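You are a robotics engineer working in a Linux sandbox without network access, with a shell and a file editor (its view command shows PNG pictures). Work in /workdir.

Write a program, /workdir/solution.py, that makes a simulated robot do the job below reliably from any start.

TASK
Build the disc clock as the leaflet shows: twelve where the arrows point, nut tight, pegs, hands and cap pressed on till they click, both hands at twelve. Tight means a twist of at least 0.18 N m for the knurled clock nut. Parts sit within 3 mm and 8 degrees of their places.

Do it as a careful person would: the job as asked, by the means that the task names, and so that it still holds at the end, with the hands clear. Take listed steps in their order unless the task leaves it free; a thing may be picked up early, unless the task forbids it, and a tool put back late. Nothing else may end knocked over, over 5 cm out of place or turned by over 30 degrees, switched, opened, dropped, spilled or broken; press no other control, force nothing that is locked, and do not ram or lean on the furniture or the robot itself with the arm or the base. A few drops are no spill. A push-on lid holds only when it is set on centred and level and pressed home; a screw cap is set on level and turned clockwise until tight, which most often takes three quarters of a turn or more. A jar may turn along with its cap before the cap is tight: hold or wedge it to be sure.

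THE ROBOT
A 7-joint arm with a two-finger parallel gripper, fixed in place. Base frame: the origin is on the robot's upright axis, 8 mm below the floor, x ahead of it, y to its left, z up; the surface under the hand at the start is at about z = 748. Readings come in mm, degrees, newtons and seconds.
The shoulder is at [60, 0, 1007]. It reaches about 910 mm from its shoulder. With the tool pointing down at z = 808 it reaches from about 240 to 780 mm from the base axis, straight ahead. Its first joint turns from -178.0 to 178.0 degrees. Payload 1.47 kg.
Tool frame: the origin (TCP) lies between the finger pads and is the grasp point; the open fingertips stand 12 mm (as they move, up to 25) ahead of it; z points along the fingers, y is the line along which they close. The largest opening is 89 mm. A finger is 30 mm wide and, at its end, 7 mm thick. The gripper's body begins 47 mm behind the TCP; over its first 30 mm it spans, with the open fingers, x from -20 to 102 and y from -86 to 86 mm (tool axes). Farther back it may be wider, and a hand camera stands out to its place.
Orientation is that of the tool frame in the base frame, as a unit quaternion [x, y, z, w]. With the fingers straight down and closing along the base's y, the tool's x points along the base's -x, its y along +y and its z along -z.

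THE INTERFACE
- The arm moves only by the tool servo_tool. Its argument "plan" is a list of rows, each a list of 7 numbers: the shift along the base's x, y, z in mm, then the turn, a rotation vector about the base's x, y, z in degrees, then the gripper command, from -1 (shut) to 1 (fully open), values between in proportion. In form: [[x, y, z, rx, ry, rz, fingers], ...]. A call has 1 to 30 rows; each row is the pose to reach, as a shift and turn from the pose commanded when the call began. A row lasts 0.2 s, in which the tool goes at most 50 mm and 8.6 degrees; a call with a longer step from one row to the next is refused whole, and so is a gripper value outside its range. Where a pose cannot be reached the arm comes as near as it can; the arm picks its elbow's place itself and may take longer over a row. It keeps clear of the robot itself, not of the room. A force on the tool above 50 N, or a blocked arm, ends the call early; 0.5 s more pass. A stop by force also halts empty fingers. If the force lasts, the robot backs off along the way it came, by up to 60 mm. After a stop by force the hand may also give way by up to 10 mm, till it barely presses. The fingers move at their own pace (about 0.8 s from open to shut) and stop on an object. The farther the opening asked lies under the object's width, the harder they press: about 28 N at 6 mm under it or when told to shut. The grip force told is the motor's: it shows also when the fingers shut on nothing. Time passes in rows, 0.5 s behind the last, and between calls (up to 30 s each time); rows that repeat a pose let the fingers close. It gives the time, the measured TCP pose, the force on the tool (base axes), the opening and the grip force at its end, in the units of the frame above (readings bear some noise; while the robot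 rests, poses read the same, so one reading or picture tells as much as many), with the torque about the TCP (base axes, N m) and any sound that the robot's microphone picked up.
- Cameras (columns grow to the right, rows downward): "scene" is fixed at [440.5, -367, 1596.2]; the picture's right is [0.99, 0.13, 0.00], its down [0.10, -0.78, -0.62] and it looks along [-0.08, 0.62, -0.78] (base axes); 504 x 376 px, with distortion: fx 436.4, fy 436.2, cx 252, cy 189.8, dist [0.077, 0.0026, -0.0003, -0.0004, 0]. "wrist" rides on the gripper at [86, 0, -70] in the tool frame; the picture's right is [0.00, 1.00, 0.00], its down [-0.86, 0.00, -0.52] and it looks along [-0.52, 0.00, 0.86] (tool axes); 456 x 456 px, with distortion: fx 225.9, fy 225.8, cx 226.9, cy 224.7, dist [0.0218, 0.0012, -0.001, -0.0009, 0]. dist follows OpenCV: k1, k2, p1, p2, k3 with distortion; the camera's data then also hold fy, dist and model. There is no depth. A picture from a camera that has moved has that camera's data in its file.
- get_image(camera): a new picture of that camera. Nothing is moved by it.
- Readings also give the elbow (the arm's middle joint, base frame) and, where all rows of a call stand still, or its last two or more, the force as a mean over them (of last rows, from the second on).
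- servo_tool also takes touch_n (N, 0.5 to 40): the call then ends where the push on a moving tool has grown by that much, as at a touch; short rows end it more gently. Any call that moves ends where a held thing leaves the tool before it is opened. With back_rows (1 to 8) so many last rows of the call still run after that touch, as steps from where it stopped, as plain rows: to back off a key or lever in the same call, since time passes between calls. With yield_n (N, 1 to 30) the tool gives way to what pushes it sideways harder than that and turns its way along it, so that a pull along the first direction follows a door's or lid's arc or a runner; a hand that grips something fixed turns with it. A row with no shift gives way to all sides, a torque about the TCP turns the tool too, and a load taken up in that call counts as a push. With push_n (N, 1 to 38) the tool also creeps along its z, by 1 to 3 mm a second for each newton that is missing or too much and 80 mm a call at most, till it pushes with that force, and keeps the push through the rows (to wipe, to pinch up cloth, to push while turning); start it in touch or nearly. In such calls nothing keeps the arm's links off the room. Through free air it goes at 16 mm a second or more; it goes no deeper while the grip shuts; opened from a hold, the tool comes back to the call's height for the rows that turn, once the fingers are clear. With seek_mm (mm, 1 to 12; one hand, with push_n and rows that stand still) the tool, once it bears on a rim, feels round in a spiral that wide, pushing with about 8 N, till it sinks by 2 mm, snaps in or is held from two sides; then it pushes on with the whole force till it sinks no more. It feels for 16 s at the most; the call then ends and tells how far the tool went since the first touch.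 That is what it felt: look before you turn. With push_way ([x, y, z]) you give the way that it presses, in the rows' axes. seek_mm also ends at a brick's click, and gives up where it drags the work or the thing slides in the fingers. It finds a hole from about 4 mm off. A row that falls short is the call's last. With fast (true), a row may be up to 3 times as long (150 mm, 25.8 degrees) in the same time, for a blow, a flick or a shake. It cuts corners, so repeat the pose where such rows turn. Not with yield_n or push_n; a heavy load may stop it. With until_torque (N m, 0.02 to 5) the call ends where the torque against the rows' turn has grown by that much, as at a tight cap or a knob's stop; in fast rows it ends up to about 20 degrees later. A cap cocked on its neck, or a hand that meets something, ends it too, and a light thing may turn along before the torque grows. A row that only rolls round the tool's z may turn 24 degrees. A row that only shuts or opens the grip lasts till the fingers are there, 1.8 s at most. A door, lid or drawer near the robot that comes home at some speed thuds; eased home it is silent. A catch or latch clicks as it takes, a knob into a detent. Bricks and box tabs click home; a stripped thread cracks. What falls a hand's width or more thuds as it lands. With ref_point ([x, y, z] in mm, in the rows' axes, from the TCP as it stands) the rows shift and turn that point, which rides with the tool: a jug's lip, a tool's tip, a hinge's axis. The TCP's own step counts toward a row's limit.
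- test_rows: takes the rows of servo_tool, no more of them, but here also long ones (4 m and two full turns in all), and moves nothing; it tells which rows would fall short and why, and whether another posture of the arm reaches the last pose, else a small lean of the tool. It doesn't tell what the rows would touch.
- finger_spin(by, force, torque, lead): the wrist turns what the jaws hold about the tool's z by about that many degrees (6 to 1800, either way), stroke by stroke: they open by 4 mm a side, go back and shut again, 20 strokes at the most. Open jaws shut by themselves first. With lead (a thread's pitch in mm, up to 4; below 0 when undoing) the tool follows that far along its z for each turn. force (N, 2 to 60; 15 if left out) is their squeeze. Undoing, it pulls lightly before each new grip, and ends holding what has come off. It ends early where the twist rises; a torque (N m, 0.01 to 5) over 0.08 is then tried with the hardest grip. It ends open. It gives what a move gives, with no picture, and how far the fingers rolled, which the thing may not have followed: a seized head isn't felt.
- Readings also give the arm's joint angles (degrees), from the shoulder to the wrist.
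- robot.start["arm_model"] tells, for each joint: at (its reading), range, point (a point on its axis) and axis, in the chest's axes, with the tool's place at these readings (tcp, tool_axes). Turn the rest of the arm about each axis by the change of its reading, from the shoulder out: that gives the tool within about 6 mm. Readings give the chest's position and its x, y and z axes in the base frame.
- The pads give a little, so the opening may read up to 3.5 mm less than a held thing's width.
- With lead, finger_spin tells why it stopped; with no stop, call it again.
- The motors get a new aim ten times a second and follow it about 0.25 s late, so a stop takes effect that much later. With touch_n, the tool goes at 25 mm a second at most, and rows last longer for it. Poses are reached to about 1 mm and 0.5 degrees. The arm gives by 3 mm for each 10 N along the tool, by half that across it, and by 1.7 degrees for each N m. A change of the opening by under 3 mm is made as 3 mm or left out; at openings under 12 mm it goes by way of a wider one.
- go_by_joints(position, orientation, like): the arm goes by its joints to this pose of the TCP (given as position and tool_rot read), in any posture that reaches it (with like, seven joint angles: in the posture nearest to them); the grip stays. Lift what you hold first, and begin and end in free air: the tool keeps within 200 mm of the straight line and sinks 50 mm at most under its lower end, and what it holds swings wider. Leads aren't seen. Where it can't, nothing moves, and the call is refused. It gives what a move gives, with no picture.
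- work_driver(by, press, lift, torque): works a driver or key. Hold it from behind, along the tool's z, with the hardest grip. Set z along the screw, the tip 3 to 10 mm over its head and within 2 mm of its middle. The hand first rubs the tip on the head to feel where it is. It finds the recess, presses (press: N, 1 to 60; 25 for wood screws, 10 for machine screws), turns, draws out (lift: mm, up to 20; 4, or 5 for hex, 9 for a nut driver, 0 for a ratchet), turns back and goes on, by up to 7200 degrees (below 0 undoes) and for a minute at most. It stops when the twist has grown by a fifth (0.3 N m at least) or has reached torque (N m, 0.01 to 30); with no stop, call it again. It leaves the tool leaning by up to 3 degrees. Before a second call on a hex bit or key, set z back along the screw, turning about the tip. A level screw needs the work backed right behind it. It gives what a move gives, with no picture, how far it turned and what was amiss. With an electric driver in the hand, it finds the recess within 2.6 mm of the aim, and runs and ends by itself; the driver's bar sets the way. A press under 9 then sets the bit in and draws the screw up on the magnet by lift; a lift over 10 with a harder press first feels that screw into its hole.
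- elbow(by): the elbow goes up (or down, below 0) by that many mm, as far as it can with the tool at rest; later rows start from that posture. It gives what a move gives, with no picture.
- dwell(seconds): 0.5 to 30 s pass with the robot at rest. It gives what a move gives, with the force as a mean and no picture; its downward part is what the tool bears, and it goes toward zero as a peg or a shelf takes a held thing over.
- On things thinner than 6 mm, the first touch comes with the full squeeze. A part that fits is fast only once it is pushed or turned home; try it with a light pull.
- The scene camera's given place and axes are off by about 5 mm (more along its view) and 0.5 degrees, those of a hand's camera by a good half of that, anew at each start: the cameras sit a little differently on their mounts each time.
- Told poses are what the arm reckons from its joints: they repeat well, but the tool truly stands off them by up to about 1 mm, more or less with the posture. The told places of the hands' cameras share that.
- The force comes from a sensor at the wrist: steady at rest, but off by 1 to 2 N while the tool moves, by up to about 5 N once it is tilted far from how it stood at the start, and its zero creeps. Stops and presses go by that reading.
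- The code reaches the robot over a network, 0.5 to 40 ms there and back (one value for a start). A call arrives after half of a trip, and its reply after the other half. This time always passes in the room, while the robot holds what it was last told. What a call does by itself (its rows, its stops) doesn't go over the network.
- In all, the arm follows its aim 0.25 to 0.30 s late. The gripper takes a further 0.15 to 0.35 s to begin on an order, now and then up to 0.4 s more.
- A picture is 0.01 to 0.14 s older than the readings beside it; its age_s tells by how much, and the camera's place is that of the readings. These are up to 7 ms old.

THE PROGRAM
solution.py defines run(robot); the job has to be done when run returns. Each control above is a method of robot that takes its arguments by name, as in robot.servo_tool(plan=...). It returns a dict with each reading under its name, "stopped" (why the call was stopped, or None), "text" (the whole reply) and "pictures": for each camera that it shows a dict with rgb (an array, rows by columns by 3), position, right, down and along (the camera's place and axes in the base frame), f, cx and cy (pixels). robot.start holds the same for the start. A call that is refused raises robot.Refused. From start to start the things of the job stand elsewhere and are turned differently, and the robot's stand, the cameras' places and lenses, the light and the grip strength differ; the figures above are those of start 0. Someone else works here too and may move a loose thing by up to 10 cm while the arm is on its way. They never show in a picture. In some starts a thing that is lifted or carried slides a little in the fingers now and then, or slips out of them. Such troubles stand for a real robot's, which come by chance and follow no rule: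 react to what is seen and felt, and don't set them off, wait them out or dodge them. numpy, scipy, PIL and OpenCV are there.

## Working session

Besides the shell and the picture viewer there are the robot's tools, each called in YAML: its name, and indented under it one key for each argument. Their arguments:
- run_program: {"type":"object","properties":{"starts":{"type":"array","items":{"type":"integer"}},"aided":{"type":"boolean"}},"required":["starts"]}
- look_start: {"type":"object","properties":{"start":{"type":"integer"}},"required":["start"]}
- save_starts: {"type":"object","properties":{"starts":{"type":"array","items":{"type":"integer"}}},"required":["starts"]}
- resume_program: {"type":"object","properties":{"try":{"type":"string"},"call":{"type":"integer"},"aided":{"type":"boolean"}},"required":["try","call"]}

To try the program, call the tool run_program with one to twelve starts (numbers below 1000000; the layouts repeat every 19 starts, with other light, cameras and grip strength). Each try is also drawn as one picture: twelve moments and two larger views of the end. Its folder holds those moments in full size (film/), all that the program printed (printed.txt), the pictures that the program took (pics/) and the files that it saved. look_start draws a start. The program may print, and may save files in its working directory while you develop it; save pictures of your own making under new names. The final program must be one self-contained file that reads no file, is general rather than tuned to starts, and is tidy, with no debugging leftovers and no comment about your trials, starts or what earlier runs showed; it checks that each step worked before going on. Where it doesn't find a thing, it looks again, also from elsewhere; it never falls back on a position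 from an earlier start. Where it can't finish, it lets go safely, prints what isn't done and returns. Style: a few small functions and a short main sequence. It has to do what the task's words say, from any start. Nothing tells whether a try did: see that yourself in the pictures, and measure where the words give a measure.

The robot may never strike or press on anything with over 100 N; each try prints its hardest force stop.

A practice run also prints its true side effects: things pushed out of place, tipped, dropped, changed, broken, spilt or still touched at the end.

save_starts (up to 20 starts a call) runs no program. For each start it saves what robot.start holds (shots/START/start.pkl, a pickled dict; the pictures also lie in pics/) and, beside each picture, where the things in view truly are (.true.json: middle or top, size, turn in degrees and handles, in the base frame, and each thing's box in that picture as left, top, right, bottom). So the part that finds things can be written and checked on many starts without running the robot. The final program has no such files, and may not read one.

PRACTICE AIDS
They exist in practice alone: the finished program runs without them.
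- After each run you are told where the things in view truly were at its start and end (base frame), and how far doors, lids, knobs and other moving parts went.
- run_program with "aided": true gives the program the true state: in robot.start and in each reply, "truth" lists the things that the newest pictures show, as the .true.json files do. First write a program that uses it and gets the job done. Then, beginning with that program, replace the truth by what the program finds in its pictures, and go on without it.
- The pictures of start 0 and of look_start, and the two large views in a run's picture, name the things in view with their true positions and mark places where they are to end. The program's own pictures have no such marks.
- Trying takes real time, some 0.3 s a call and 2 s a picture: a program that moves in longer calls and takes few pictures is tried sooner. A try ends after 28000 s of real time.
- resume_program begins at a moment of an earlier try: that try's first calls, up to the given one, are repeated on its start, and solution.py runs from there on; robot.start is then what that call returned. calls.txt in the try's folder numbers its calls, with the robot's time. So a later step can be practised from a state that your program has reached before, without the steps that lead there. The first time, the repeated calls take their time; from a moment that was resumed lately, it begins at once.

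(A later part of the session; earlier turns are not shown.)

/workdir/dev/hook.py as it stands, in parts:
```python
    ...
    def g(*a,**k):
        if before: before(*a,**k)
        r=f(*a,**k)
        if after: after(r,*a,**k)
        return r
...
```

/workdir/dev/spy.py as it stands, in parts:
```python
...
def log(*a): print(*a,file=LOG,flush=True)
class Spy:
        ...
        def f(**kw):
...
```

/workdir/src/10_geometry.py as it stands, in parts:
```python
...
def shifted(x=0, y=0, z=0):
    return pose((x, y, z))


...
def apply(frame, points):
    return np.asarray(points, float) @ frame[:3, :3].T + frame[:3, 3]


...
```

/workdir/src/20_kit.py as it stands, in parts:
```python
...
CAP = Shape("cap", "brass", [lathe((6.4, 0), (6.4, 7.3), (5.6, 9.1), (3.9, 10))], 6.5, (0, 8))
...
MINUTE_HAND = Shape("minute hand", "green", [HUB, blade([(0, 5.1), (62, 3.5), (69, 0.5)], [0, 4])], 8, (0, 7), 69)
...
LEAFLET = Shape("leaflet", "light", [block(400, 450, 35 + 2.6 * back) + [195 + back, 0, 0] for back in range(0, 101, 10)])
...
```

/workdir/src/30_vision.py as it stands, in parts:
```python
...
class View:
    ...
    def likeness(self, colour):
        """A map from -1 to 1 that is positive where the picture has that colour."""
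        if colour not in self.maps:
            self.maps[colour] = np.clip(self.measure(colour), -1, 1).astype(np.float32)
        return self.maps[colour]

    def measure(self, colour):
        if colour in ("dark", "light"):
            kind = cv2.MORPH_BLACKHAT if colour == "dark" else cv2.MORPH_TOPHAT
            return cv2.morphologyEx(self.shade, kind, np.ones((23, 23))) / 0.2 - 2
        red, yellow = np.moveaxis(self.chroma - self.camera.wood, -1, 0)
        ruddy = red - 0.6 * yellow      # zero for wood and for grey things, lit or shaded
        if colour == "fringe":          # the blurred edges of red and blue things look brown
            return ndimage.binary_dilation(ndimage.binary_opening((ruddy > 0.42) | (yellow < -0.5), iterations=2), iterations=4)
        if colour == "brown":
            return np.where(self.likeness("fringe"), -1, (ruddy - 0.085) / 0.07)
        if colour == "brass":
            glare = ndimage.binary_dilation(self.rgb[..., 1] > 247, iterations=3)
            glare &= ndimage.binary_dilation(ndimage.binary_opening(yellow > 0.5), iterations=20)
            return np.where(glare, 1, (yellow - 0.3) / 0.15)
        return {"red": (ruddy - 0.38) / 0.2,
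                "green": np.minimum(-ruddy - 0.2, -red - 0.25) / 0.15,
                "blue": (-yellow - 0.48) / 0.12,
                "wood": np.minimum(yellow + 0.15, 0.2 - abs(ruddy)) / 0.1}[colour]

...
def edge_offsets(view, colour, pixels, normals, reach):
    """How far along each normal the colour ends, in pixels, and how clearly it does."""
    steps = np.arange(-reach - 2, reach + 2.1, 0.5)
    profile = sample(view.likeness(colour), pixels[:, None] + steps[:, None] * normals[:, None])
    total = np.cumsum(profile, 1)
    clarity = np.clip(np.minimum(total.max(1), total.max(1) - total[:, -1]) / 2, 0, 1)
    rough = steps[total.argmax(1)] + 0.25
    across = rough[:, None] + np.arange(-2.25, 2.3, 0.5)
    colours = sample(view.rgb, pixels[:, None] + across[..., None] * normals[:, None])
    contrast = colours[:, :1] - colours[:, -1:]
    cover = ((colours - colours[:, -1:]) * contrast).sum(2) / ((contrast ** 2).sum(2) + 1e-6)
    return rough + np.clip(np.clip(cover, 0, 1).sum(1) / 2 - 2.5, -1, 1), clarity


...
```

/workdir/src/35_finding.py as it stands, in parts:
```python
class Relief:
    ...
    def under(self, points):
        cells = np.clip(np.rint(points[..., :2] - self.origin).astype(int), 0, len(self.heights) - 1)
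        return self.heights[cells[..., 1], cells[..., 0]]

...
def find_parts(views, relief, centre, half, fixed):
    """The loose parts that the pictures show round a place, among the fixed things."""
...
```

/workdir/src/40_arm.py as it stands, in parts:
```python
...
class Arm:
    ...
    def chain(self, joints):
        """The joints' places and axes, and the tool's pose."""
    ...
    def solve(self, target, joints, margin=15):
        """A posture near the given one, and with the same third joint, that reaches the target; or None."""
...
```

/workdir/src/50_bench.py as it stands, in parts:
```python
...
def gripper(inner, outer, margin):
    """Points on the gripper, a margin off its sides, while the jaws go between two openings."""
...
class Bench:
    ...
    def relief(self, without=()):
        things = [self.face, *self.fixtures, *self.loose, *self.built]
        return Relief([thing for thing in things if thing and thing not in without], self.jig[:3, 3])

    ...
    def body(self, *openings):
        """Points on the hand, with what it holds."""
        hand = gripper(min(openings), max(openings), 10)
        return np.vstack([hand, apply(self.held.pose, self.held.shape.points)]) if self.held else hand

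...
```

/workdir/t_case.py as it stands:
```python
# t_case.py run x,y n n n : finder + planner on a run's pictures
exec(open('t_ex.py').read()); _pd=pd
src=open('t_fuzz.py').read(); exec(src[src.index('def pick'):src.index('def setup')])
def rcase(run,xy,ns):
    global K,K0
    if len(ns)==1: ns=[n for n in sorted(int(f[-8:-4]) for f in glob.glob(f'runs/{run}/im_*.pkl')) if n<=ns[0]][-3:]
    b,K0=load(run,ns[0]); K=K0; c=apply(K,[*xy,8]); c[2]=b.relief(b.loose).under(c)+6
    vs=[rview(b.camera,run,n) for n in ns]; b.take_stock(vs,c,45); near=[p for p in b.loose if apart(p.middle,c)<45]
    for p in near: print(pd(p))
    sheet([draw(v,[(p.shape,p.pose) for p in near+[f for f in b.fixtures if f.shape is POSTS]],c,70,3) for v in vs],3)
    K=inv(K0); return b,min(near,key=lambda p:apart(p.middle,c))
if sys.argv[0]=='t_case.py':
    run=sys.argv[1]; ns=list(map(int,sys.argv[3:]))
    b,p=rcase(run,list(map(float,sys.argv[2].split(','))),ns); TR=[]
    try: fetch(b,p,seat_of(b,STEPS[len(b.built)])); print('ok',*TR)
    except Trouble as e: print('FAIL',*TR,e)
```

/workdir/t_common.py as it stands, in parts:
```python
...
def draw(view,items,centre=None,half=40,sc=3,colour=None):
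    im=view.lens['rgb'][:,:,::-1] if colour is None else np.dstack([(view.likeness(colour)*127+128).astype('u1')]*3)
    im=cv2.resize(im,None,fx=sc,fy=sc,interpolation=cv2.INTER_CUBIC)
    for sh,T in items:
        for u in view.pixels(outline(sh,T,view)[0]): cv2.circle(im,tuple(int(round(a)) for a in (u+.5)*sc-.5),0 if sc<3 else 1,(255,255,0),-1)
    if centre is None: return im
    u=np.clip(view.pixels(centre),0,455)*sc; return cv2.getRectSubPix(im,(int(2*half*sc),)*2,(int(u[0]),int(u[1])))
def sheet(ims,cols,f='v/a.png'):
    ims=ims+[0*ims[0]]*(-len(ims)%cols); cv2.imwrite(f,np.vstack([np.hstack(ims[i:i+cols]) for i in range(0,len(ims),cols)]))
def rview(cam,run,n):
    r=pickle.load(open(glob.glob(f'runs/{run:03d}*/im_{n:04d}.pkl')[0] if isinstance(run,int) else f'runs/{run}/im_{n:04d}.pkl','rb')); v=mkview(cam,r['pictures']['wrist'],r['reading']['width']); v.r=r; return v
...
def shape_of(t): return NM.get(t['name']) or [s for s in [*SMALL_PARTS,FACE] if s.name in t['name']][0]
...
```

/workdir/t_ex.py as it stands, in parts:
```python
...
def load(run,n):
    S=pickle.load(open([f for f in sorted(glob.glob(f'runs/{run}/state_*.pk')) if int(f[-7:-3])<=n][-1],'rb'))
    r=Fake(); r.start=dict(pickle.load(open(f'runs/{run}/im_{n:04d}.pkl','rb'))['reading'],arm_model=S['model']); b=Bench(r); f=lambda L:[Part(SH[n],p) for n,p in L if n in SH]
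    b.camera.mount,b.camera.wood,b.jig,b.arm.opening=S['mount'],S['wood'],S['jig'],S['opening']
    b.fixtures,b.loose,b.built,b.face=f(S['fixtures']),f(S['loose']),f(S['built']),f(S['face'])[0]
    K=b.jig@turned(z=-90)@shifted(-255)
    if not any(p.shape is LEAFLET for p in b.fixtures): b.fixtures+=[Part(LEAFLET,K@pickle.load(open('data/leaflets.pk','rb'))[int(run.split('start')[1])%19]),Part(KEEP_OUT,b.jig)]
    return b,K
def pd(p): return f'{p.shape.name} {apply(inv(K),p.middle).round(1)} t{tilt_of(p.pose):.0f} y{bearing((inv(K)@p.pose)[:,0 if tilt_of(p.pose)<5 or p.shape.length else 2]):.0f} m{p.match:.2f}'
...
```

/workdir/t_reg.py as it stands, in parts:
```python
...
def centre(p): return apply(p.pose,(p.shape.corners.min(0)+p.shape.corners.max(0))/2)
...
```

```bash
cd /workdir && ./L 038_start15 200 | sed -n '/POP 248/,$p' | head -14;  ./P 038_start15 314 322 | cut -c1-130; grep '^#31[89]' runs/038_start15/log.txt | cut -c1-160; grep -h '^REL A' runs/038*/log.txt | awk '{printf "%s ",$9}'
```

```text
REL C red F -0.1 -0.3 2.0 foot 5.6 dz -5 t 1 1 POP 248
!!! TROUBLE the red peg is not where it was call 256
scan 14 
examined red peg [310.3 155.7  10.5] t90 y25 m0.84 <true[ 0.6 -0.1 -0.8] t90> im 276
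picked sc0.74 o8 lean10 w18.7 at [-9.8 -1.8 20.1] <true[-0.3  4.9 -0.8] t90>
let go red peg [107.3 116.5  10.4] t90 y75 m1.00 <true[-4.2  3.7 -0.7] t90>
examined red peg [103.6 119.4  10.2] t90 y55 m0.91 <true[ 0.4  0.4 -0.4] t90> im 295
picked sc1.43 o12 lean0 w18.5 at [-1.4  2.5 17.7] <true[ 0.7 -0.  -0.4] t89>
let go red peg [107.4  71.9  10.2] t90 y95 m1.00 <true[-0.4  1.1 -0.4] t90>
examined red peg [106.7  72.6  10. ] t90 y96 m0.90 <true[ 0.2  0.4 -0.2] t90> im 311
picked sc1.09 o12 lean0 w19.6 at [-10.1  -0.   18. ] <true[ 0.1  0.4 -0.2] t90>
let go red peg [279.3  40.8  57.3] t0 y-160 m1.00 <true[-0.4  0.1 -0.1] t0>
!!! TROUBLE there is no free way call 320
!!! TROUBLE there is no free way call 320
#314 {9, t5} [105.8 82.8 27.9] F [-0.2 -0.3 0.3] w 31.7 <[107.2 70.5 9.7] t90/0> 
#315 {3} [105.8 82.7 27.9] F [-0.2 -0.3 0.3] w 19.6 <[107.2 70.5 9.7] t90/0> 
picked sc1.09 o12 lean0 w19.6 at [-10.1 -0 18] <[0.1 0.4 -0.2] t90>
#316 {9} [105.9 82.9 198] F [-0.2 -0.5 -0.3] w 19.6 <[107.2 70.5 179.7] t90/0> 
#317 go_by  [296.5 47.5 249.4] F [-0.4 -0.4 0.4] w 19.6 <[279.9 40.9 236.7] t1/90> 
#318 {11} [296.4 48 79] F [-0.1 -0.4 0.2] w 19.6 <[279.9 40.9 65.7] t1/90> 
#319 {16, t3} [295.7 48.1 67.5] F [-0.1 -0.4 1.2] w 19.6 <[278.9 40.9 54.7] t1/90> TOUCH15
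#320 {3} [295.7 48.1 67.5] F [-0.1 -0.3 0.5] w 28.4 <[278.9 40.9 54.7] t0/90> 
let go red peg [279.3 40.8 57.3] t0 y-160 m1.00 <[-0.4 0.1 -0.1] t0>
!!! TROUBLE there is no free way call 320
!!! TROUBLE there is no free way call 320
!!! TROUBLE there is no free way call 320
!!! TROUBLE there is no free way call 320
!!! TROUBLE there is no free way call 320
!!! TROUBLE there is no free way call 320
!!! TROUBLE there is no free way call 320
#321 {3} [296.4 47.3 67.5] F [-0.1 -0.3 0.6] w 36.3 <[278.9 40.9 54.7] t0/90> 
#322 {9} [296.3 47.9 147.5] F [-0 -0.3 0.3] w 36.3 
#318 servo {'plan': 11} t685 [296.4  48.   79. ] F [-0.1 -0.4  0.2] w 19.6 q [   4   46 -137] <red p [279.9  40.9  65.7] in[-13.3  -0.1  18. ] tilt 1/90> 
#319 servo {'plan': 16, 'touch_n': 3} t688 [295.7  48.1  67.5] F [-0.1 -0.4  1.2] w 19.6 q [   6   47 -132] <red p [278.9  40.9  54.7] in[-12.7   0.3  18.3] til
4.8 7.6 6.1 5.8 5.4 5.8 6.5 6.7 8.2 5.9 6.9 6.2 5.7 7.4 7.7 6.3 5.4 5.8 5.5 7.7 6.0 7.2 5.4 6.8 5.8 5.9 5.3 5.0 4.7 4.0 6.1 4.0 4.2 4.1 4.3 7.4 5.2 5.3 
```

```bash
cd /workdir && grep '^#317' runs/038_start15/log.txt | cut -c1-100; cat > /tmp/l.py <<'E'
exec(open('t_ex.py').read())
import re
b,K=load('038_start15',311); Ki=inv(K); a=b.arm
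q=np.array(eval(re.search(r"#317 .*?(\[.*?\])",open('runs/038_start15/log.txt').read())[1]))
T=shifted(z=-182)@a.chain(q)[2]; q0=a.solve(T,q,-15); print(q0,apply(Ki,T[:3,3]),apply(Ki,a.shoulder),[(Ki@f.pose)[:3,3] for f in b.fixtures if f.shape is LEAFLET])
rel=b.relief(); body=gripper(89,89,10)
for lift in (0,25,50,80,120,170):
    j=a.solve(shifted(z=lift)@T,q0,-15); P=apply(a.chain(j)[2],body); g=P[:,2]-rel.under(P); print(lift,g.min().round(),apply(Ki,P[g.argmin()]).round(),body[g.argmin()].round())
E
python /tmp/l.py
```

```text
#317 go_by {'like': [-35.4, 62.1, 0.0, 48.9, 56.0, 145.2, -129.3]} t682 [296.5  47.5 249.4] F [-0.4 
[ -34.84   88.73    0.     28.53   49.97  141.   -137.12] [295.79  47.82  67.26] [ 154.64 -403.35  257.94] [array([142.48, 184.83,   0.  ])]
0 -7.0 [530.  77.  14.] [ -54.  -66. -227.]
25 18.0 [530.  78.  39.] [ -54.  -66. -227.]
50 43.0 [530.  78.  64.] [ -54.  -66. -227.]
80 73.0 [530.  78.  94.] [ -54.  -66. -227.]
120 113.0 [530.  78. 134.] [ -54.  -66. -227.]
170 163.0 [530.  78. 184.] [ -54.  -66. -227.]
```

```bash
cd /workdir && python - <<'E'
import re,glob,numpy as np
np.set_printoptions(suppress=True,linewidth=200)
for f in sorted(glob.glob('runs/03[468]*/log.txt')):
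    Q=np.array([eval(m) for m in re.findall(r"go_by \{'like': (\[.*?\])",open(f).read())])
    print(f[5:8],f[14:16],'J2max',Q[:,1].max().round(),'J2min',Q[:,1].min().round(),'J4',Q[:,3].min().round(),'J6',Q[:,5].min().round(),np.sort(Q[:,5])[-5:].round())
E
```

```text
034 38 J2max 46.0 J2min -42.0 J4 61.0 J6 -17.0 [ 73.  82.  82.  94. 112.]
034 40 J2max 34.0 J2min -42.0 J4 104.0 J6 1.0 [64. 70. 72. 76. 85.]
034 41 J2max 72.0 J2min -42.0 J4 25.0 J6 -16.0 [87. 90. 91. 94. 99.]
034 44 J2max 43.0 J2min -42.0 J4 85.0 J6 0.0 [ 92.  93.  98. 101. 106.]
036 10 J2max 35.0 J2min -46.0 J4 80.0 J6 8.0 [65. 66. 73. 78. 79.]
036 11 J2max 56.0 J2min -60.0 J4 44.0 J6 13.0 [79. 79. 79. 79. 79.]
036 13 J2max 68.0 J2min -42.0 J4 34.0 J6 -16.0 [83. 83. 84. 84. 90.]
036 14 J2max 51.0 J2min -46.0 J4 56.0 J6 -20.0 [ 94.  96.  97. 100. 106.]
036 16 J2max 75.0 J2min -42.0 J4 25.0 J6 -20.0 [82. 82. 83. 84. 93.]
036 18 J2max 50.0 J2min -42.0 J4 69.0 J6 -20.0 [ 80.  82.  84. 100. 119.]
036 3/ J2max 74.0 J2min -42.0 J4 26.0 J6 -20.0 [84. 84. 85. 93. 94.]
036 7/ J2max 56.0 J2min -42.0 J4 58.0 J6 -17.0 [ 87.  87.  90.  93. 103.]
038 11 J2max 58.0 J2min -42.0 J4 56.0 J6 -17.0 [123. 123. 125. 126. 144.]
038 14 J2max 76.0 J2min -45.0 J4 48.0 J6 -20.0 [ 87.  87.  91. 134. 138.]
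038 15 J2max 62.0 J2min -42.0 J4 49.0 J6 5.0 [ 68.  68.  74.  77. 145.]
038 18 J2max 49.0 J2min -42.0 J4 81.0 J6 -20.0 [ 97.  99.  99. 111. 113.]
```

```bash
cd /workdir && ./L 038_start11 130 | sed -n '/hour hand., 0/,/minute hand., 0/p' | grep -v -E 'best_fit|inspect_sp|refused'; ./P 038_start11 1169 1172 | cut -c1-130; ./L 038_start18 130 | grep -B2 -A2 -E 'TROUBLE the (fing|brown peg is)'; ./P 038_start18 603 605 | cut -c1-130; ./L 038_start18 130 | sed -n '/hour hand., 0/,/minute hand., 0/p' | grep -v -E 'best_fit|inspect_sp|refused'
```

```text
=== mount [('hour hand', 0)] call 1153 cpu 78 real 2704
on spindle None
examined hour hand [539.7  82.6  10.2] t0 y93 m0.71 <true[ 0.2 -0.3 -0.8] t0> im 1167
!!! TROUBLE the fingers missed the hour hand call 1172
on spindle None
examined hour hand [537.8  82.3   9.6] t0 y95 m0.72 <true[-0.3  0.1 -0.2] t0> im 1186
examined minute hand [572.1  58.2  17.6] t0 y90 m0.75 <-> im 1192
picked sc1.17 o12 lean0 w8.1 at [-51.2  -0.   18.1] <->
let go minute hand [655.5 -89.8   7. ] t0 y40 m1.00 <->
examined hour hand [537.6  82.6   9.9] t0 y95 m0.74 <true[-0.1 -0.2 -0.5] t0> im 1209
picked sc0.69 o12 lean0 w11.1 at [-28.    0.   22.8] <true[ 0.1 -0.2 -0.5] t0>
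let go hour hand [115.  110.1   3.9] t0 y95 m1.00 <true[ 0.3  0.4 -0.5] t0>
examined hour hand [115.3 109.8   4. ] t0 y95 m0.86 <true[ 0.1  0.7 -0.6] t0> im 1226
picked sc1.02 o12 lean0 w15.9 at [-0.3 -0.  22.9] <true[ 0.1  0.7 -0.6] t0>
 fit insert hour hand [ 0.   0.2 -0. ] [ 0.   0.  -0.5] m0.68
 slide (10,)  [254.5   0.2  62.4] <true[ 0.2  0.3 -0.8] t0>
let go hour hand [254.4  -1.   66.2] t0 y89 m1.00 <true[ 2.2  0.2 -1.8] t5>
on spindle hour hand [254.6  -0.6  67.7] t7 y84 m0.76
!!! TROUBLE the hour hand did not stay in line with its seat call 1247
on spindle hour hand [254.7  -0.4  67.7] t7 y84 m0.75
picked sc1.01 o12 lean0 w15.9 at [ 0.6 -0.  23. ] <true[ 0.8 -0.4 -2.3] t4>
 fit insert hour hand [ 0.   1.3 -0. ] [-0.   0.  -1.1] m0.62
 slide (10,)  [254.8   1.   63.2] <true[ 0.5 -0.1 -3.1] t6>
let go hour hand [254.1  -0.6  67.4] t0 y89 m1.00 <true[ 0.5 -0.1 -3.1] t6>
on spindle hour hand [254.5  -0.6  67.5] t8 y88 m0.74
 press 13 CLICK [-0.6 -0.6 -1.3] <blue  [254.8  19.8  64.4] in[20.9 -5.2 28.6] tilt 0/0>
=== mount [('minute hand', 0)] call 1283 cpu 85 real 2925
#1169 go_by  [538.8 108.8 64.9] F [-0.3 0.5 -0.2] w 28.1 <[538.9 101.7 9.4] t0/0> stops so far: 1, the hardest at 102 N
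#1170 {10, t5} [537.5 109.7 33] F [-0.2 0.6 -0.3] w 28.1 <[538.9 101.7 9.4] t0/0> stops so far: 1, the hardest at 102 N
#1171 {3} [537.7 109 34] F [0.6 0.5 2.3] w 0.0 <[536.9 101.8 9.4] t0/0> stops so far: 1, the hardest at 102 N
#1172 {3} [537.5 109.4 33] F [-0.2 0.4 -0.2] w 28.1 <[535.9 101.8 9.4] t0/0> stops so far: 1, the hardest at 102 N
=== mount [('brown peg', 11)] call 593 cpu 47 real 1474
examined brown peg [ 475.8 -174.8    7.5] t90 y-83 m0.75 <true[-0.8  0.2  0.4] t90> im 601
!!! TROUBLE the fingers met something beside the brown peg call 604
!!! TROUBLE the brown peg is not where it was call 612
examined brown peg [ 536.7 -184.8    7.1] t90 y-29 m0.70 <true[-1.  -0.6  0.7] t90> im 618
picked sc1.05 o12 lean0 w14.0 at [-10.4  -0.1  19.3] <true[-1.1 -0.6  0.7] t90>
--
let go brown peg [295.7 -72.6  55.7] t0 y69 m1.00 <true[ 0.  -0.4 -0.3] t0>
REL D bro F -0.1 -0.1 -0.3 foot 4.4 dz 0 t 0 0 ok 863
!!! TROUBLE the brown peg is not where it was call 871
scan 6 
examined brown peg [296.3 -72.9  53.4] t167 y-29 m0.40 <true[-0.1 -0.4 -2.9] t0> im 889
#603 go_by  [477 -185 57.9] F [-0.6 0.1 1.3] w 26.0 <[474.7 -172.2 7.9] t90/0> 
#604 {9, t5} [477 -185.4 32.4] F [-0.5 0.2 1.4] w 26.0 <[504.5 -183.1 8.9] t64/0> TOUCH9
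!!! TROUBLE the fingers met something beside the brown peg call 604
#605 {2} [476.6 -185.6 57.5] F [-0.6 -0.2 1.2] w 26.0 <[508 -184 7.9] t90/0> 
=== mount [('hour hand', 0)] call 1106 cpu 86 real 2685
on spindle None
examined hour hand [535.1  59.   13.7] t49 y87 m0.79 <true[-0.7  0.1  1.5] t46> im 1120
picked sc0.41 o12 lean0 w4.0 at [49.6 -0.3 18.7] <true[ 0.7 -0.7  2.5] t90>
let go hour hand [655.4   1.   13.5] t9 y105 m1.00 <true[-1.9  2.4 -8.4] t0>
examined hour hand [650.8   2.1   3.4] t0 y95 m0.79 <true[-0.7  0.8  1.4] t0> im 1139
picked sc0.99 o12 lean0 w16.0 at [-0.1  0.  23. ] <true[-1.1  0.1  1.4] t0>
 fit insert hour hand [-0.  -0.6 -0. ]  m0.54
 slide (10,)  [254.4   0.5  62.4] <true[-0.3  0.   1.1] t0>
let go hour hand [254.4  -0.9  67.8] t0 y89 m1.00 <true[-0.3  0.  -1.9] t6>
on spindle hour hand [254.5  -0.5  67.2] t8 y89 m0.61
 press 22 CLICK [ 0.1 -0.1  0.8] <blue  [254.4  18.6  65.9] in[19.2  1.6 30.2] tilt 0/0>
=== mount [('minute hand', 0)] call 1172 cpu 89 real 2825
```

```bash
cd /workdir && ./L 038_start18 130 | sed -n '/im 889/,/===/p' | grep -v refused; python t_case.py 038_start18 296,-73 889 2>&1 | head -3; ./P 038_start18 846 864 | grep -E 'TOUCH|snap|REL' | cut -c1-120
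```

```text
examined brown peg [296.3 -72.9  53.4] t167 y-29 m0.40 <true[-0.1 -0.4 -2.9] t0> im 889
picked sc1.26 o12 lean0 w13.6 at [-9.4  0.1 18.7] <true[ 0.  -0.5 -2.9] t1>
let go brown peg [213.7 -52.7  53.3] t103 y-3 m1.00 <true[ 0.6 -1.4 -0. ] t90>
examined brown peg [209.6 -53.8  52.3] t90 y-169 m0.50 <true[-0.3 -0.6  1.6] t90> im 907
picked sc1.04 o12 lean0 w13.6 at [-10.3  -0.   20.1] <true[-0.2 -0.6  1.6] t90>
let go brown peg [254.5 -83.8  69. ] t0 y170 m1.00 <true[ 0.1 -1.7  1.3] t0>
examined brown peg [254.5 -84.2  69.1] t0 y40 m0.77 <true[ 0.1 -1.3  1.3] t0> im 925
picked sc1.16 o12 lean0 w14.0 at [-0.1 -0.  20.6] <true[-0.3 -1.4  1.3] t0>
 fit find_hole hole [ 0.2 -0.3 -0. ]  m0.90
 fit insert brown peg [ 0.  -1.9  0. ]  m0.39
let go brown peg [295.7 -72.7  55.6] t0 y30 m1.00 <true[-0.  -0.3  0.8] t0>
REL A bro F 0.4 -0.1 0.2 foot 4.3 dz 0 t 0 0 ok 935
let go brown peg [296.4 -73.5  56.4] t0 y30 m1.00 <true[-0.1 -0.3  1. ] t0>
REL B bro F 0.3 -0.1 -0.1 foot 5.1 dz 0 t 0 0 ok 939
let go brown peg [296.7 -73.3  56.4] t0 y30 m1.00 <true[-0.3 -0.5  1. ] t1>
REL D bro F 0.3 0.0 0.5 foot 5.1 dz 0 t 1 1 ok 943
let go brown peg [296.8 -73.5  53.8] t0 y30 m1.00 <true[-0.4 -0.3  1.6] t1>
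REL C bro F 0.5 -0.5 -0.8 foot 2.5 dz 0 t 0 1 ok 947
examined brown peg [296.7 -73.   53.6] t0 y45 m0.42 <true[-0.3 -0.8  1.8] t1> im 955
 press 10 CLICK [ 0.1  0.1 -0.7] <brown [296.4 -73.8  50.9] in[-1.3 -0.4 34.1] tilt 1/0>
=== mount [('brown peg', 7)] call 963 cpu 76 real 2317
brown peg [296.3 -73.1  53.3] t167 y-34 m0.39
ok sc1.26 ->[213 -51  53]t90 sc1.04 ->[255 -84  69]t0 sc1.16
#850 {10, t3} [295.4 -71.6 76.6] F [-1.7 -0 1.5] w 13.6 <[295 -73.7 53.9] t0/0> TOUCH10
REL A bro F 0.4 -0.2 -0.3 foot 4.1 dz 0 t 0 0 ok 851
#854 {10, t6} [295.4 -71.8 75.3] F [-2.1 0.1 1.1] w 13.6 <[295 -73.7 52.9] t0/0> TOUCH8
REL C bro F 0.2 -0.2 -0.8 foot 2.8 dz 0 t 0 0 ok 855
#858 {15, t1.5} [295.6 -71.4 76.5] F [-1.6 -0.9 1.5] w 13.6 <[295 -73.7 52.9] t0/0> TOUCH7
REL B bro F -0.4 0.1 -0.4 foot 4.0 dz 0 t 0 0 ok 859
#862 {29, t2} [295.7 -71.4 76.9] F [-1.7 -0.7 1.6] w 13.6 <[295.7 -73.1 52.9] t0/0> TOUCH15
REL D bro F -0.1 -0.1 -0.3 foot 4.4 dz 0 t 0 0 ok 863
```

View /workdir/v/a.png

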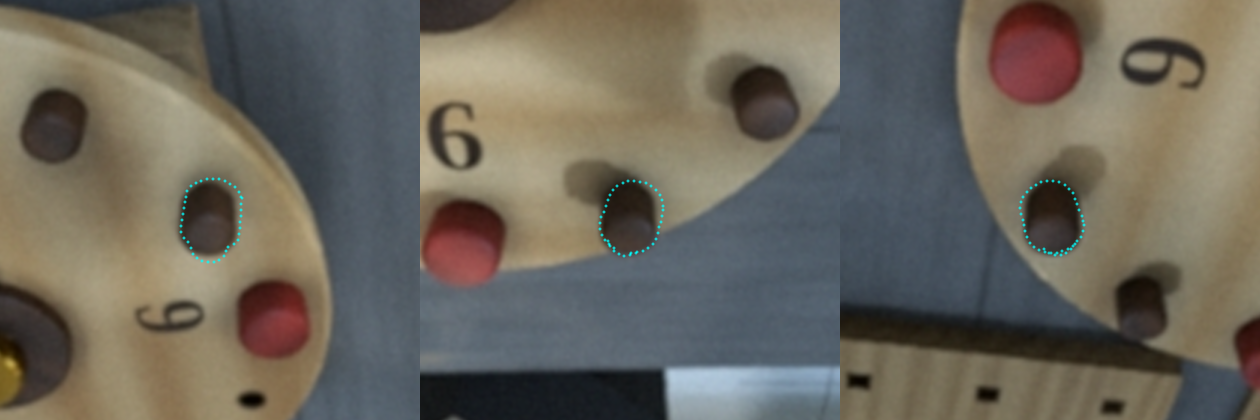

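```bash
cd /workdir && cat t_reg.py; for d in runs/03[468]*; do echo -n "${d:5}: "; grep '^examined brown' $d/log.txt | sed 's/.* m0\.\([0-9]*\).*/\1/' | sort -n | head -8 | tr '\n' ' '; echo; done; cat > /tmp/l.py <<'E'
exec(open('t_ex.py').read())
run='038_start18'; b,K=load(run,889); c=apply(K,[296,-73,52]); ns=[n for n in sorted(int(f[-8:-4]) for f in glob.glob(f'runs/{run}/im_*.pkl')) if n<=889][-3:]
vs=[rview(b.camera,run,n) for n in ns]; print(b.camera.wood)
sheet([draw(v,[],c,100,2,col) for col in (None,'brown') for v in vs],3)
E
python /tmp/l.py
```

```text
# t_reg.py run-prefix... : replays every examine of the runs against the truth
exec(open('t_ex.py').read()); import re, multiprocessing as mp
_rec=recognise; ALL=[]
def recognise(*a): p=_rec(*a); ALL.append(p); return p
def groups(run):
    ims=[]
    for l in open(f'runs/{run}/log.txt'):
        m=re.match(r'#(\d+) image',l)
        if m: ims.append(int(m[1]))
        elif l.startswith('examined') or 'is not where it was' in l and 'face' not in l: yield ims[-3:]
def centre(p): return apply(p.pose,(p.shape.corners.min(0)+p.shape.corners.max(0))/2)
def work(run):
    global K; out=[]; seen=[]
    for ns in groups(run):
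        b,K=load(run,ns[0]); vs=[rview(b.camera,run,n) for n in ns]; rel=b.relief(b.loose)
        T=[v.told@inv(TC) for v in vs]; c=np.mean([apply(t,[86-107,0,-70+119]) for t in T],0); c[2]=rel.under(c)+6
        if any(apart(c,s)<6 for s in seen[-1:]): continue
        seen.append(c); ALL.clear(); found=list(find_parts(vs,rel,c,45,b.fixtures+b.built))
        TT={tuple(t['centre']):t for v in vs for t in v.r.get('truth') or []}
        TT=[t for t in TT.values() if 'face' not in t['name'] and all(norm(centre(p)-t['centre'])>6 for p in b.built)]
        for t in TT:
            if apart(c,np.array(t['centre']))>30: continue
            F=[p for p in found if p.shape is shape_of(t) and norm(centre(p)-t['centre'])<12]
            if not F: out.append(('MISS',shape_of(t).name,0,0,f'{run} {ns} {apply(inv(K),t["centre"]).round()} t{t["tilt"]}')); continue
            p=min(F,key=lambda p:norm(centre(p)-t['centre'])); e=norm(centre(p)-t['centre'])
            out.append(('BAD' if e>2.5 or abs(tilt_of(p.pose)-t['tilt'])>8 or p.match<.6 else 'ok',p.shape.name,p.match,e,f'{run} {ns} {pd(p)} true t{t["tilt"]} e{e:.1f}'))
        for p in ALL:
            if TT and p.match>.35 and not any(shape_of(t) is p.shape and norm(centre(p)-t['centre'])<12 for t in TT) and p.shape not in(CAP,MINUTE_HAND): out.append(('FALSE'+'!'*(p in found),p.shape.name,p.match,0,f'{run} {ns} {pd(p)}'))
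    return out
if __name__=='__main__':
    O=sum(mp.Pool(2).map(work,[d[5:] for a in sys.argv[1:] for d in sorted(glob.glob(f'runs/{a}*'))],1),[])
    for o in O:
        if o[0]!='ok': print(o[0],o[1][:3],re.sub(' +',' ',o[4]))
    for n in sorted({o[1] for o in O}):
        A=np.array([o[2:4] for o in O if o[1]==n and o[0] in('ok','BAD')])
        if len(A): print(n,len(A),'match',A[:,0].min().round(2),np.median(A[:,0]).round(2),'err',A[:,1].mean().round(2),end='; ')
034_start38: 
034_start40: 
034_start41: 50 65 65 67 68 68 69 69 
034_start44: 70 71 73 74 75 75 75 75 
036_start10: 
036_start11: 91 
036_start13: 57 60 61 65 65 67 68 70 
036_start14: 59 63 64 66 66 66 67 67 
036_start16: 64 64 65 65 66 67 67 68 
036_start18: 
036_start3: 44 56 57 59 60 63 64 64 
036_start7: 58 58 59 60 61 62 63 64 
038_start11: 60 67 68 68 70 71 71 72 
038_start14: 
038_start15: 
038_start18: 40 42 50 53 53 54 56 60 
[0.08 0.2 ]
```

View /workdir/v/a.png

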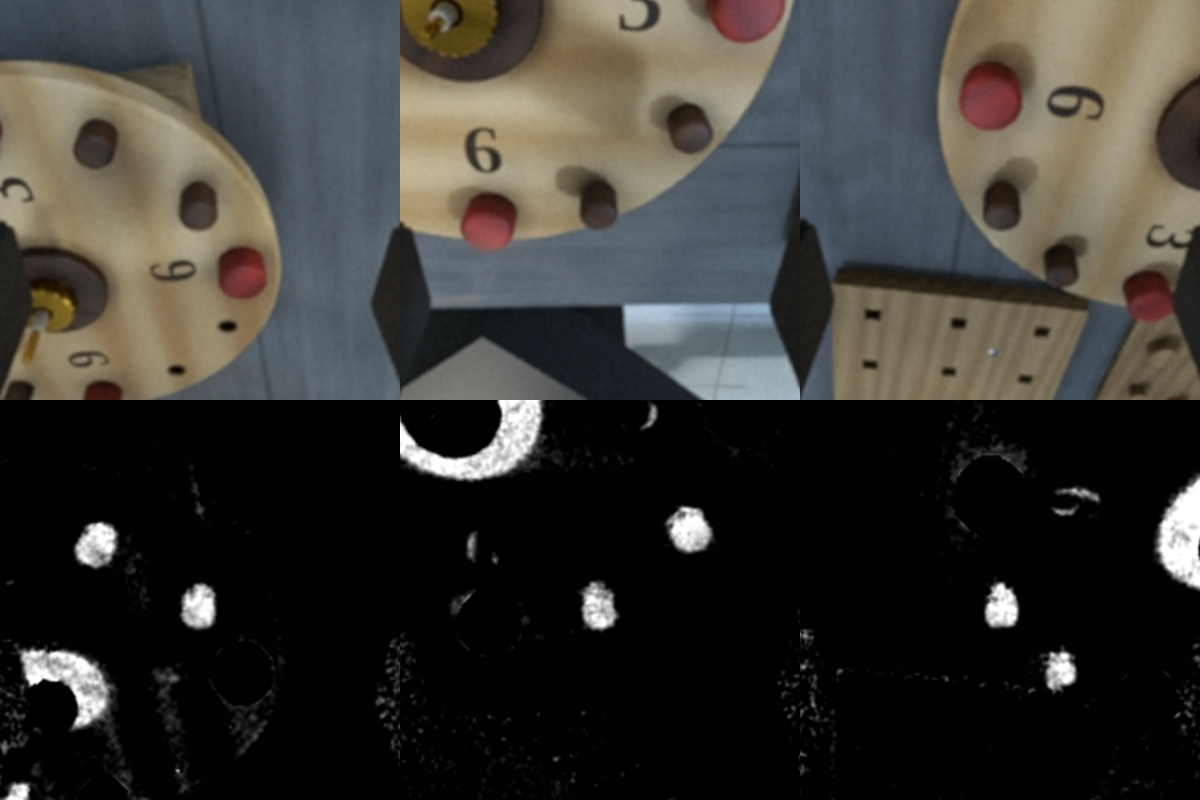

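```bash
cd /workdir && cp src/30_vision.py /tmp/30.bak; t(){ python t_reg.py 038_start18 036_start3 036_start7 034_start44 > /tmp/reg.txt; echo "$1: $(grep -c ^BAD /tmp/reg.txt) bad $(grep -c ^MISS /tmp/reg.txt) miss $(grep -c '^FALSE!' /tmp/reg.txt) false; $(tail -1 /tmp/reg.txt)"; cp /tmp/30.bak src/30_vision.py; }; time t base
sed -i 's/np.arange(-2.25, 2.3, 0.5)/np.arange(-3.25, 3.3, 0.5)/; s/sum(1) \/ 2 - 2.5, -1, 1)/sum(1) \/ 2 - 3.5, -2, 2)/' src/30_vision.py; t wide
sed -i 's/(ruddy - 0.085) \/ 0.07)/(ruddy - 0.07) \/ 0.07 + 0.3 * self.likeness("dark"))/' src/30_vision.py; t dark
```

```text
base: 14 bad 1 miss 0 false; brown peg 111 match 0.38 0.73 err 0.96; centre disc 4 match 0.68 0.77 err 0.93; hour hand 5 match 0.79 0.82 err 1.04; nut 4 match 0.63 0.67 err 0.96; red peg 40 match 0.71 0.85 err 0.87; 
wide: 6 bad 0 miss 0 false; brown peg 112 match 0.48 0.73 err 0.96; centre disc 4 match 0.61 0.65 err 1.0; hour hand 5 match 0.68 0.77 err 1.04; nut 4 match 0.59 0.71 err 0.89; red peg 40 match 0.72 0.87 err 0.89; 
dark: 0 bad 0 miss 0 false; brown peg 112 match 0.6 0.77 err 0.96; centre disc 4 match 0.68 0.73 err 0.91; hour hand 5 match 0.79 0.82 err 1.04; nut 4 match 0.63 0.67 err 0.96; red peg 40 match 0.71 0.85 err 0.87; 
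real	0m35.163s
user	1m6.952s
sys	0m0.594s
```

```bash
cd /workdir && cat TF; python - <<'E'
s=open('src/30_vision.py').read()
s=s.replace('''        if colour == "brown":
            return np.where(self.likeness("fringe"), -1, (ruddy - 0.085) / 0.07)''','''        if colour == "brown":           # bright wood bleeds into the hue of small dark things
            return np.where(self.likeness("fringe"), -1, (ruddy - 0.07) / 0.07 + 0.3 * self.likeness("dark"))''')
open('src/30_vision.py','w').write(s)
E
python t_reg.py 034 036 038 | cut -c1-150; cat > t_scan.py <<'E'
# replays the scans of runs against the truth
exec(open('t_reg.py').read().split("if __name__")[0])
def work(run):
    global K; ims=[]; out=[]; cnt=0
    for l in open(f'runs/{run}/log.txt'):
        m=re.match(r'#(\d+) image',l)
        if m: ims.append(int(m[1]))
        elif l.startswith('scan') and cnt<5:
            ns=ims[-6:] if not cnt else ims; cnt+=1; ims=[]
            st=sorted(int(f[-7:-3]) for f in glob.glob(f'runs/{run}/state_*.pk'))
            if len(st)<2: break
            nn=ns[0] if cnt>1 else min(n for n in (int(f[-8:-4]) for f in glob.glob(f'runs/{run}/im_*.pkl')) if n>st[1])
            b,K=load(run,nn); vs=[rview(b.camera,run,n) for n in ns]; wide=len(ns)>6
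            c=apply(b.jig,[-20,-77 if wide else -190,8]); ALL.clear(); t0=time.time(); found=list(find_parts(vs,b.relief(b.loose),c,520 if wide else 380,b.fixtures+b.built))
            TT=[t for t in {tuple(t['centre']):t for v in vs for t in v.r.get('truth') or []}.values() if 'face' not in t['name'] and all(norm(centre(p)-t['centre'])>6 for p in b.built)]
            near=lambda p,t:p.shape is shape_of(t) and norm(centre(p)-t['centre'])<12
            out+=[f'MISS {run} {ns[-1]} {t["name"]} {apply(inv(K),t["centre"]).round()}' for t in TT if not any(near(p,t) for p in found)]
            out+=[f'FALSE{"!"*(p in found)} {run} {ns[-1]} {pd(p)}' for p in ALL if p.match>.3 and p.shape not in(CAP,MINUTE_HAND) and not any(near(p,t) for t in TT) and all(norm(p.middle-q.middle)>6 for q in b.built)]
            out+=[f'COUNT {run} {ns[-1]} {s.name}' for s in (CAP,MINUTE_HAND) if sum(p.shape is s for p in found+b.built)!=1]
        elif not l.startswith('#') and 'refused' not in l: ims=[] if cnt else ims
    return out
for o in sum(mp.Pool(2).map(work,[d[5:] for a in sys.argv[1:] for d in sorted(glob.glob(f'runs/{a}*'))],1),[]): print(re.sub(' +',' ',o))
E
python t_scan.py 025 034 036 038 | head -50
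```

```text
(python t_find.py `seq 1 9`;python t_close.py `seq 1 9` >/tmp/c) > /tmp/a & (python t_find.py `seq 10 19`;python t_close.py `seq 10 19` >/tmp/d) >/tmp/b; wait; cat /tmp/a /tmp/b | sed 's/EXTRA \(cap\|minute hand\) [^;]*t0 m0.[7-9].//g'; cat /tmp/c /tmp/d | grep -o '^[0-9]*\|BAD[^;]*\|?... t[1-9][^;]*' | tr '\n' ';'
BAD nut 034_start40 [148, 150, 152] nut [645. 20.4 4. ] t0 y126 m0.55 true t0 e0.9
FALSE red 034_start41 [413, 415, 417] red peg [254. -83.4 51. ] t0 y39 m1.01
BAD bro 034_start41 [524, 526, 528] brown peg [326.4 40.8 57.6] t0 y3 m0.52 true t3 e1.8
BAD hou 034_start41 [926, 928, 931] hour hand [526.5 69.1 18.1] t9 y84 m0.72 true t0 e0.7
BAD nut 036_start14 [126, 130, 132] nut [434.8 54.1 17.3] t0 y-177 m0.59 true t0 e1.2
FALSE red 036_start18 [303, 305, 308] red peg [338.4 -2.6 51. ] t0 y50 m0.64
MISS red 036_start18 [345, 347, 349] [337. -2. 68.] t0
BAD nut 038_start11 [171, 173, 175] nut [657.1 -20.1 4.3] t0 y121 m0.54 true t0 e0.7
BAD bro 038_start11 [543, 545, 547] brown peg [ 482. -159.8 7. ] t90 y-149 m0.59 true t90 e0.6
BAD red 038_start14 [189, 191, 193] red peg [195.7 0.8 56.5] t46 y94 m0.58 true t90 e3.5
MISS red 038_start14 [506, 508, 510] [161. -17. 10.] t90
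brown peg 249 match 0.52 0.79 err 0.9; centre disc 17 match 0.68 0.75 err 0.85; hour hand 13 match 0.69 0.79 err 0.95; nut 16 match 0.54 0.69 err 0.98
MISS 034_start38 260 large red peg [-256. 57. 10.]
MISS 034_start38 391 large red peg [-256. 57. 10.]
MISS 034_start38 427 large red peg [-256. 57. 10.]
MISS 034_start38 439 large red peg [-256. 57. 10.]
FALSE 036_start11 208 brown peg [ 608.5 -472.6 10.4] t55 y-5 m0.34
MISS 036_start18 361 large red peg [337. -2. 68.]
MISS 036_start18 411 large red peg [337. -3. 68.]
MISS 036_start18 445 large red peg [337. -3. 68.]
MISS 036_start18 457 large red peg [337. -3. 68.]
MISS 038_start14 546 large red peg [161. -17. 10.]
MISS 038_start14 558 large red peg [161. -17. 10.]
MISS 038_start14 594 large red peg [161. -17. 10.]
MISS 038_start14 630 large red peg [161. -17. 10.]
```

```bash
cd /workdir && python - <<'E'
import re,glob,numpy as np
np.set_printoptions(suppress=True,linewidth=200,precision=2)
pat=re.compile(r'^#(\d+) (\w+) +(\{.*?\})? ?t\d+ \[(.*?)\] F \[(.*?)\] w ([\d.]+) ')
v=lambda s:np.array(s.split(),float); D={}
for f in sorted(glob.glob('runs/038*/log.txt')):
    L={int(m[1]):m for m in map(pat.match,open(f)) if m}
    for l in open(f):
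        if l.startswith('REL'):
            n=int(l.split()[-1]); i,t,r=(v(L[k][5]) for k in (n-2,n-1,n)); D.setdefault(l.split()[1],[]).append([*(r-i),*(t-i),*(v(L[n][4])-v(L[n-1][4])),*(v(L[n-1][4])-v(L[n-2][4]))[:2]])
for k,A in D.items(): A=np.array(A); print(k,'mean',A.mean(0),'\n  sd  ',A.std(0))
print(np.sort(np.array(D['D'])[:,5]),np.sort(np.hypot(*np.array(D['D'])[:,3:5].T))[-8:])
E
```

```text
A mean [-0.02 -0.02 -0.03  0.05 -0.01  0.94 -0.04 -0.16 -0.1   0.04  0.1 ] 
  sd   [0.24 0.24 0.21 0.53 0.44 0.64 0.53 0.43 0.35 0.64 0.54]
C mean [ 0.    0.13  0.16  0.04 -0.08  1.45 -0.04 -0.09 -0.26  0.08  0.21] 
  sd   [0.24 0.5  0.48 0.37 0.45 1.11 0.13 0.21 0.48 0.24 0.28]
D mean [ 0.01 -0.02  0.3   0.07  0.03  0.95 -0.03 -0.02 -0.01  0.12  0.09] 
  sd   [0.27 0.43 0.69 0.35 0.45 0.61 0.16 0.06 0.04 0.26 0.27]
B mean [-0.    0.1   0.41  0.05  0.07  0.7  -0.01  0.   -0.01  0.13  0.16] 
  sd   [0.4  0.58 0.85 0.33 0.5  0.73 0.04 0.03 0.04 0.26 0.31]
[0.1 0.2 0.4 0.4 0.5 0.6 0.6 0.6 0.6 0.6 0.7 0.7 0.8 0.8 0.8 0.9 0.9 0.9 0.9 0.9 0.9 0.9 1.  1.  1.1 1.2 1.2 1.3 2.6 2.6 2.7] [0.57 0.58 0.61 0.64 0.71 0.92 1.   1.9 ]
```

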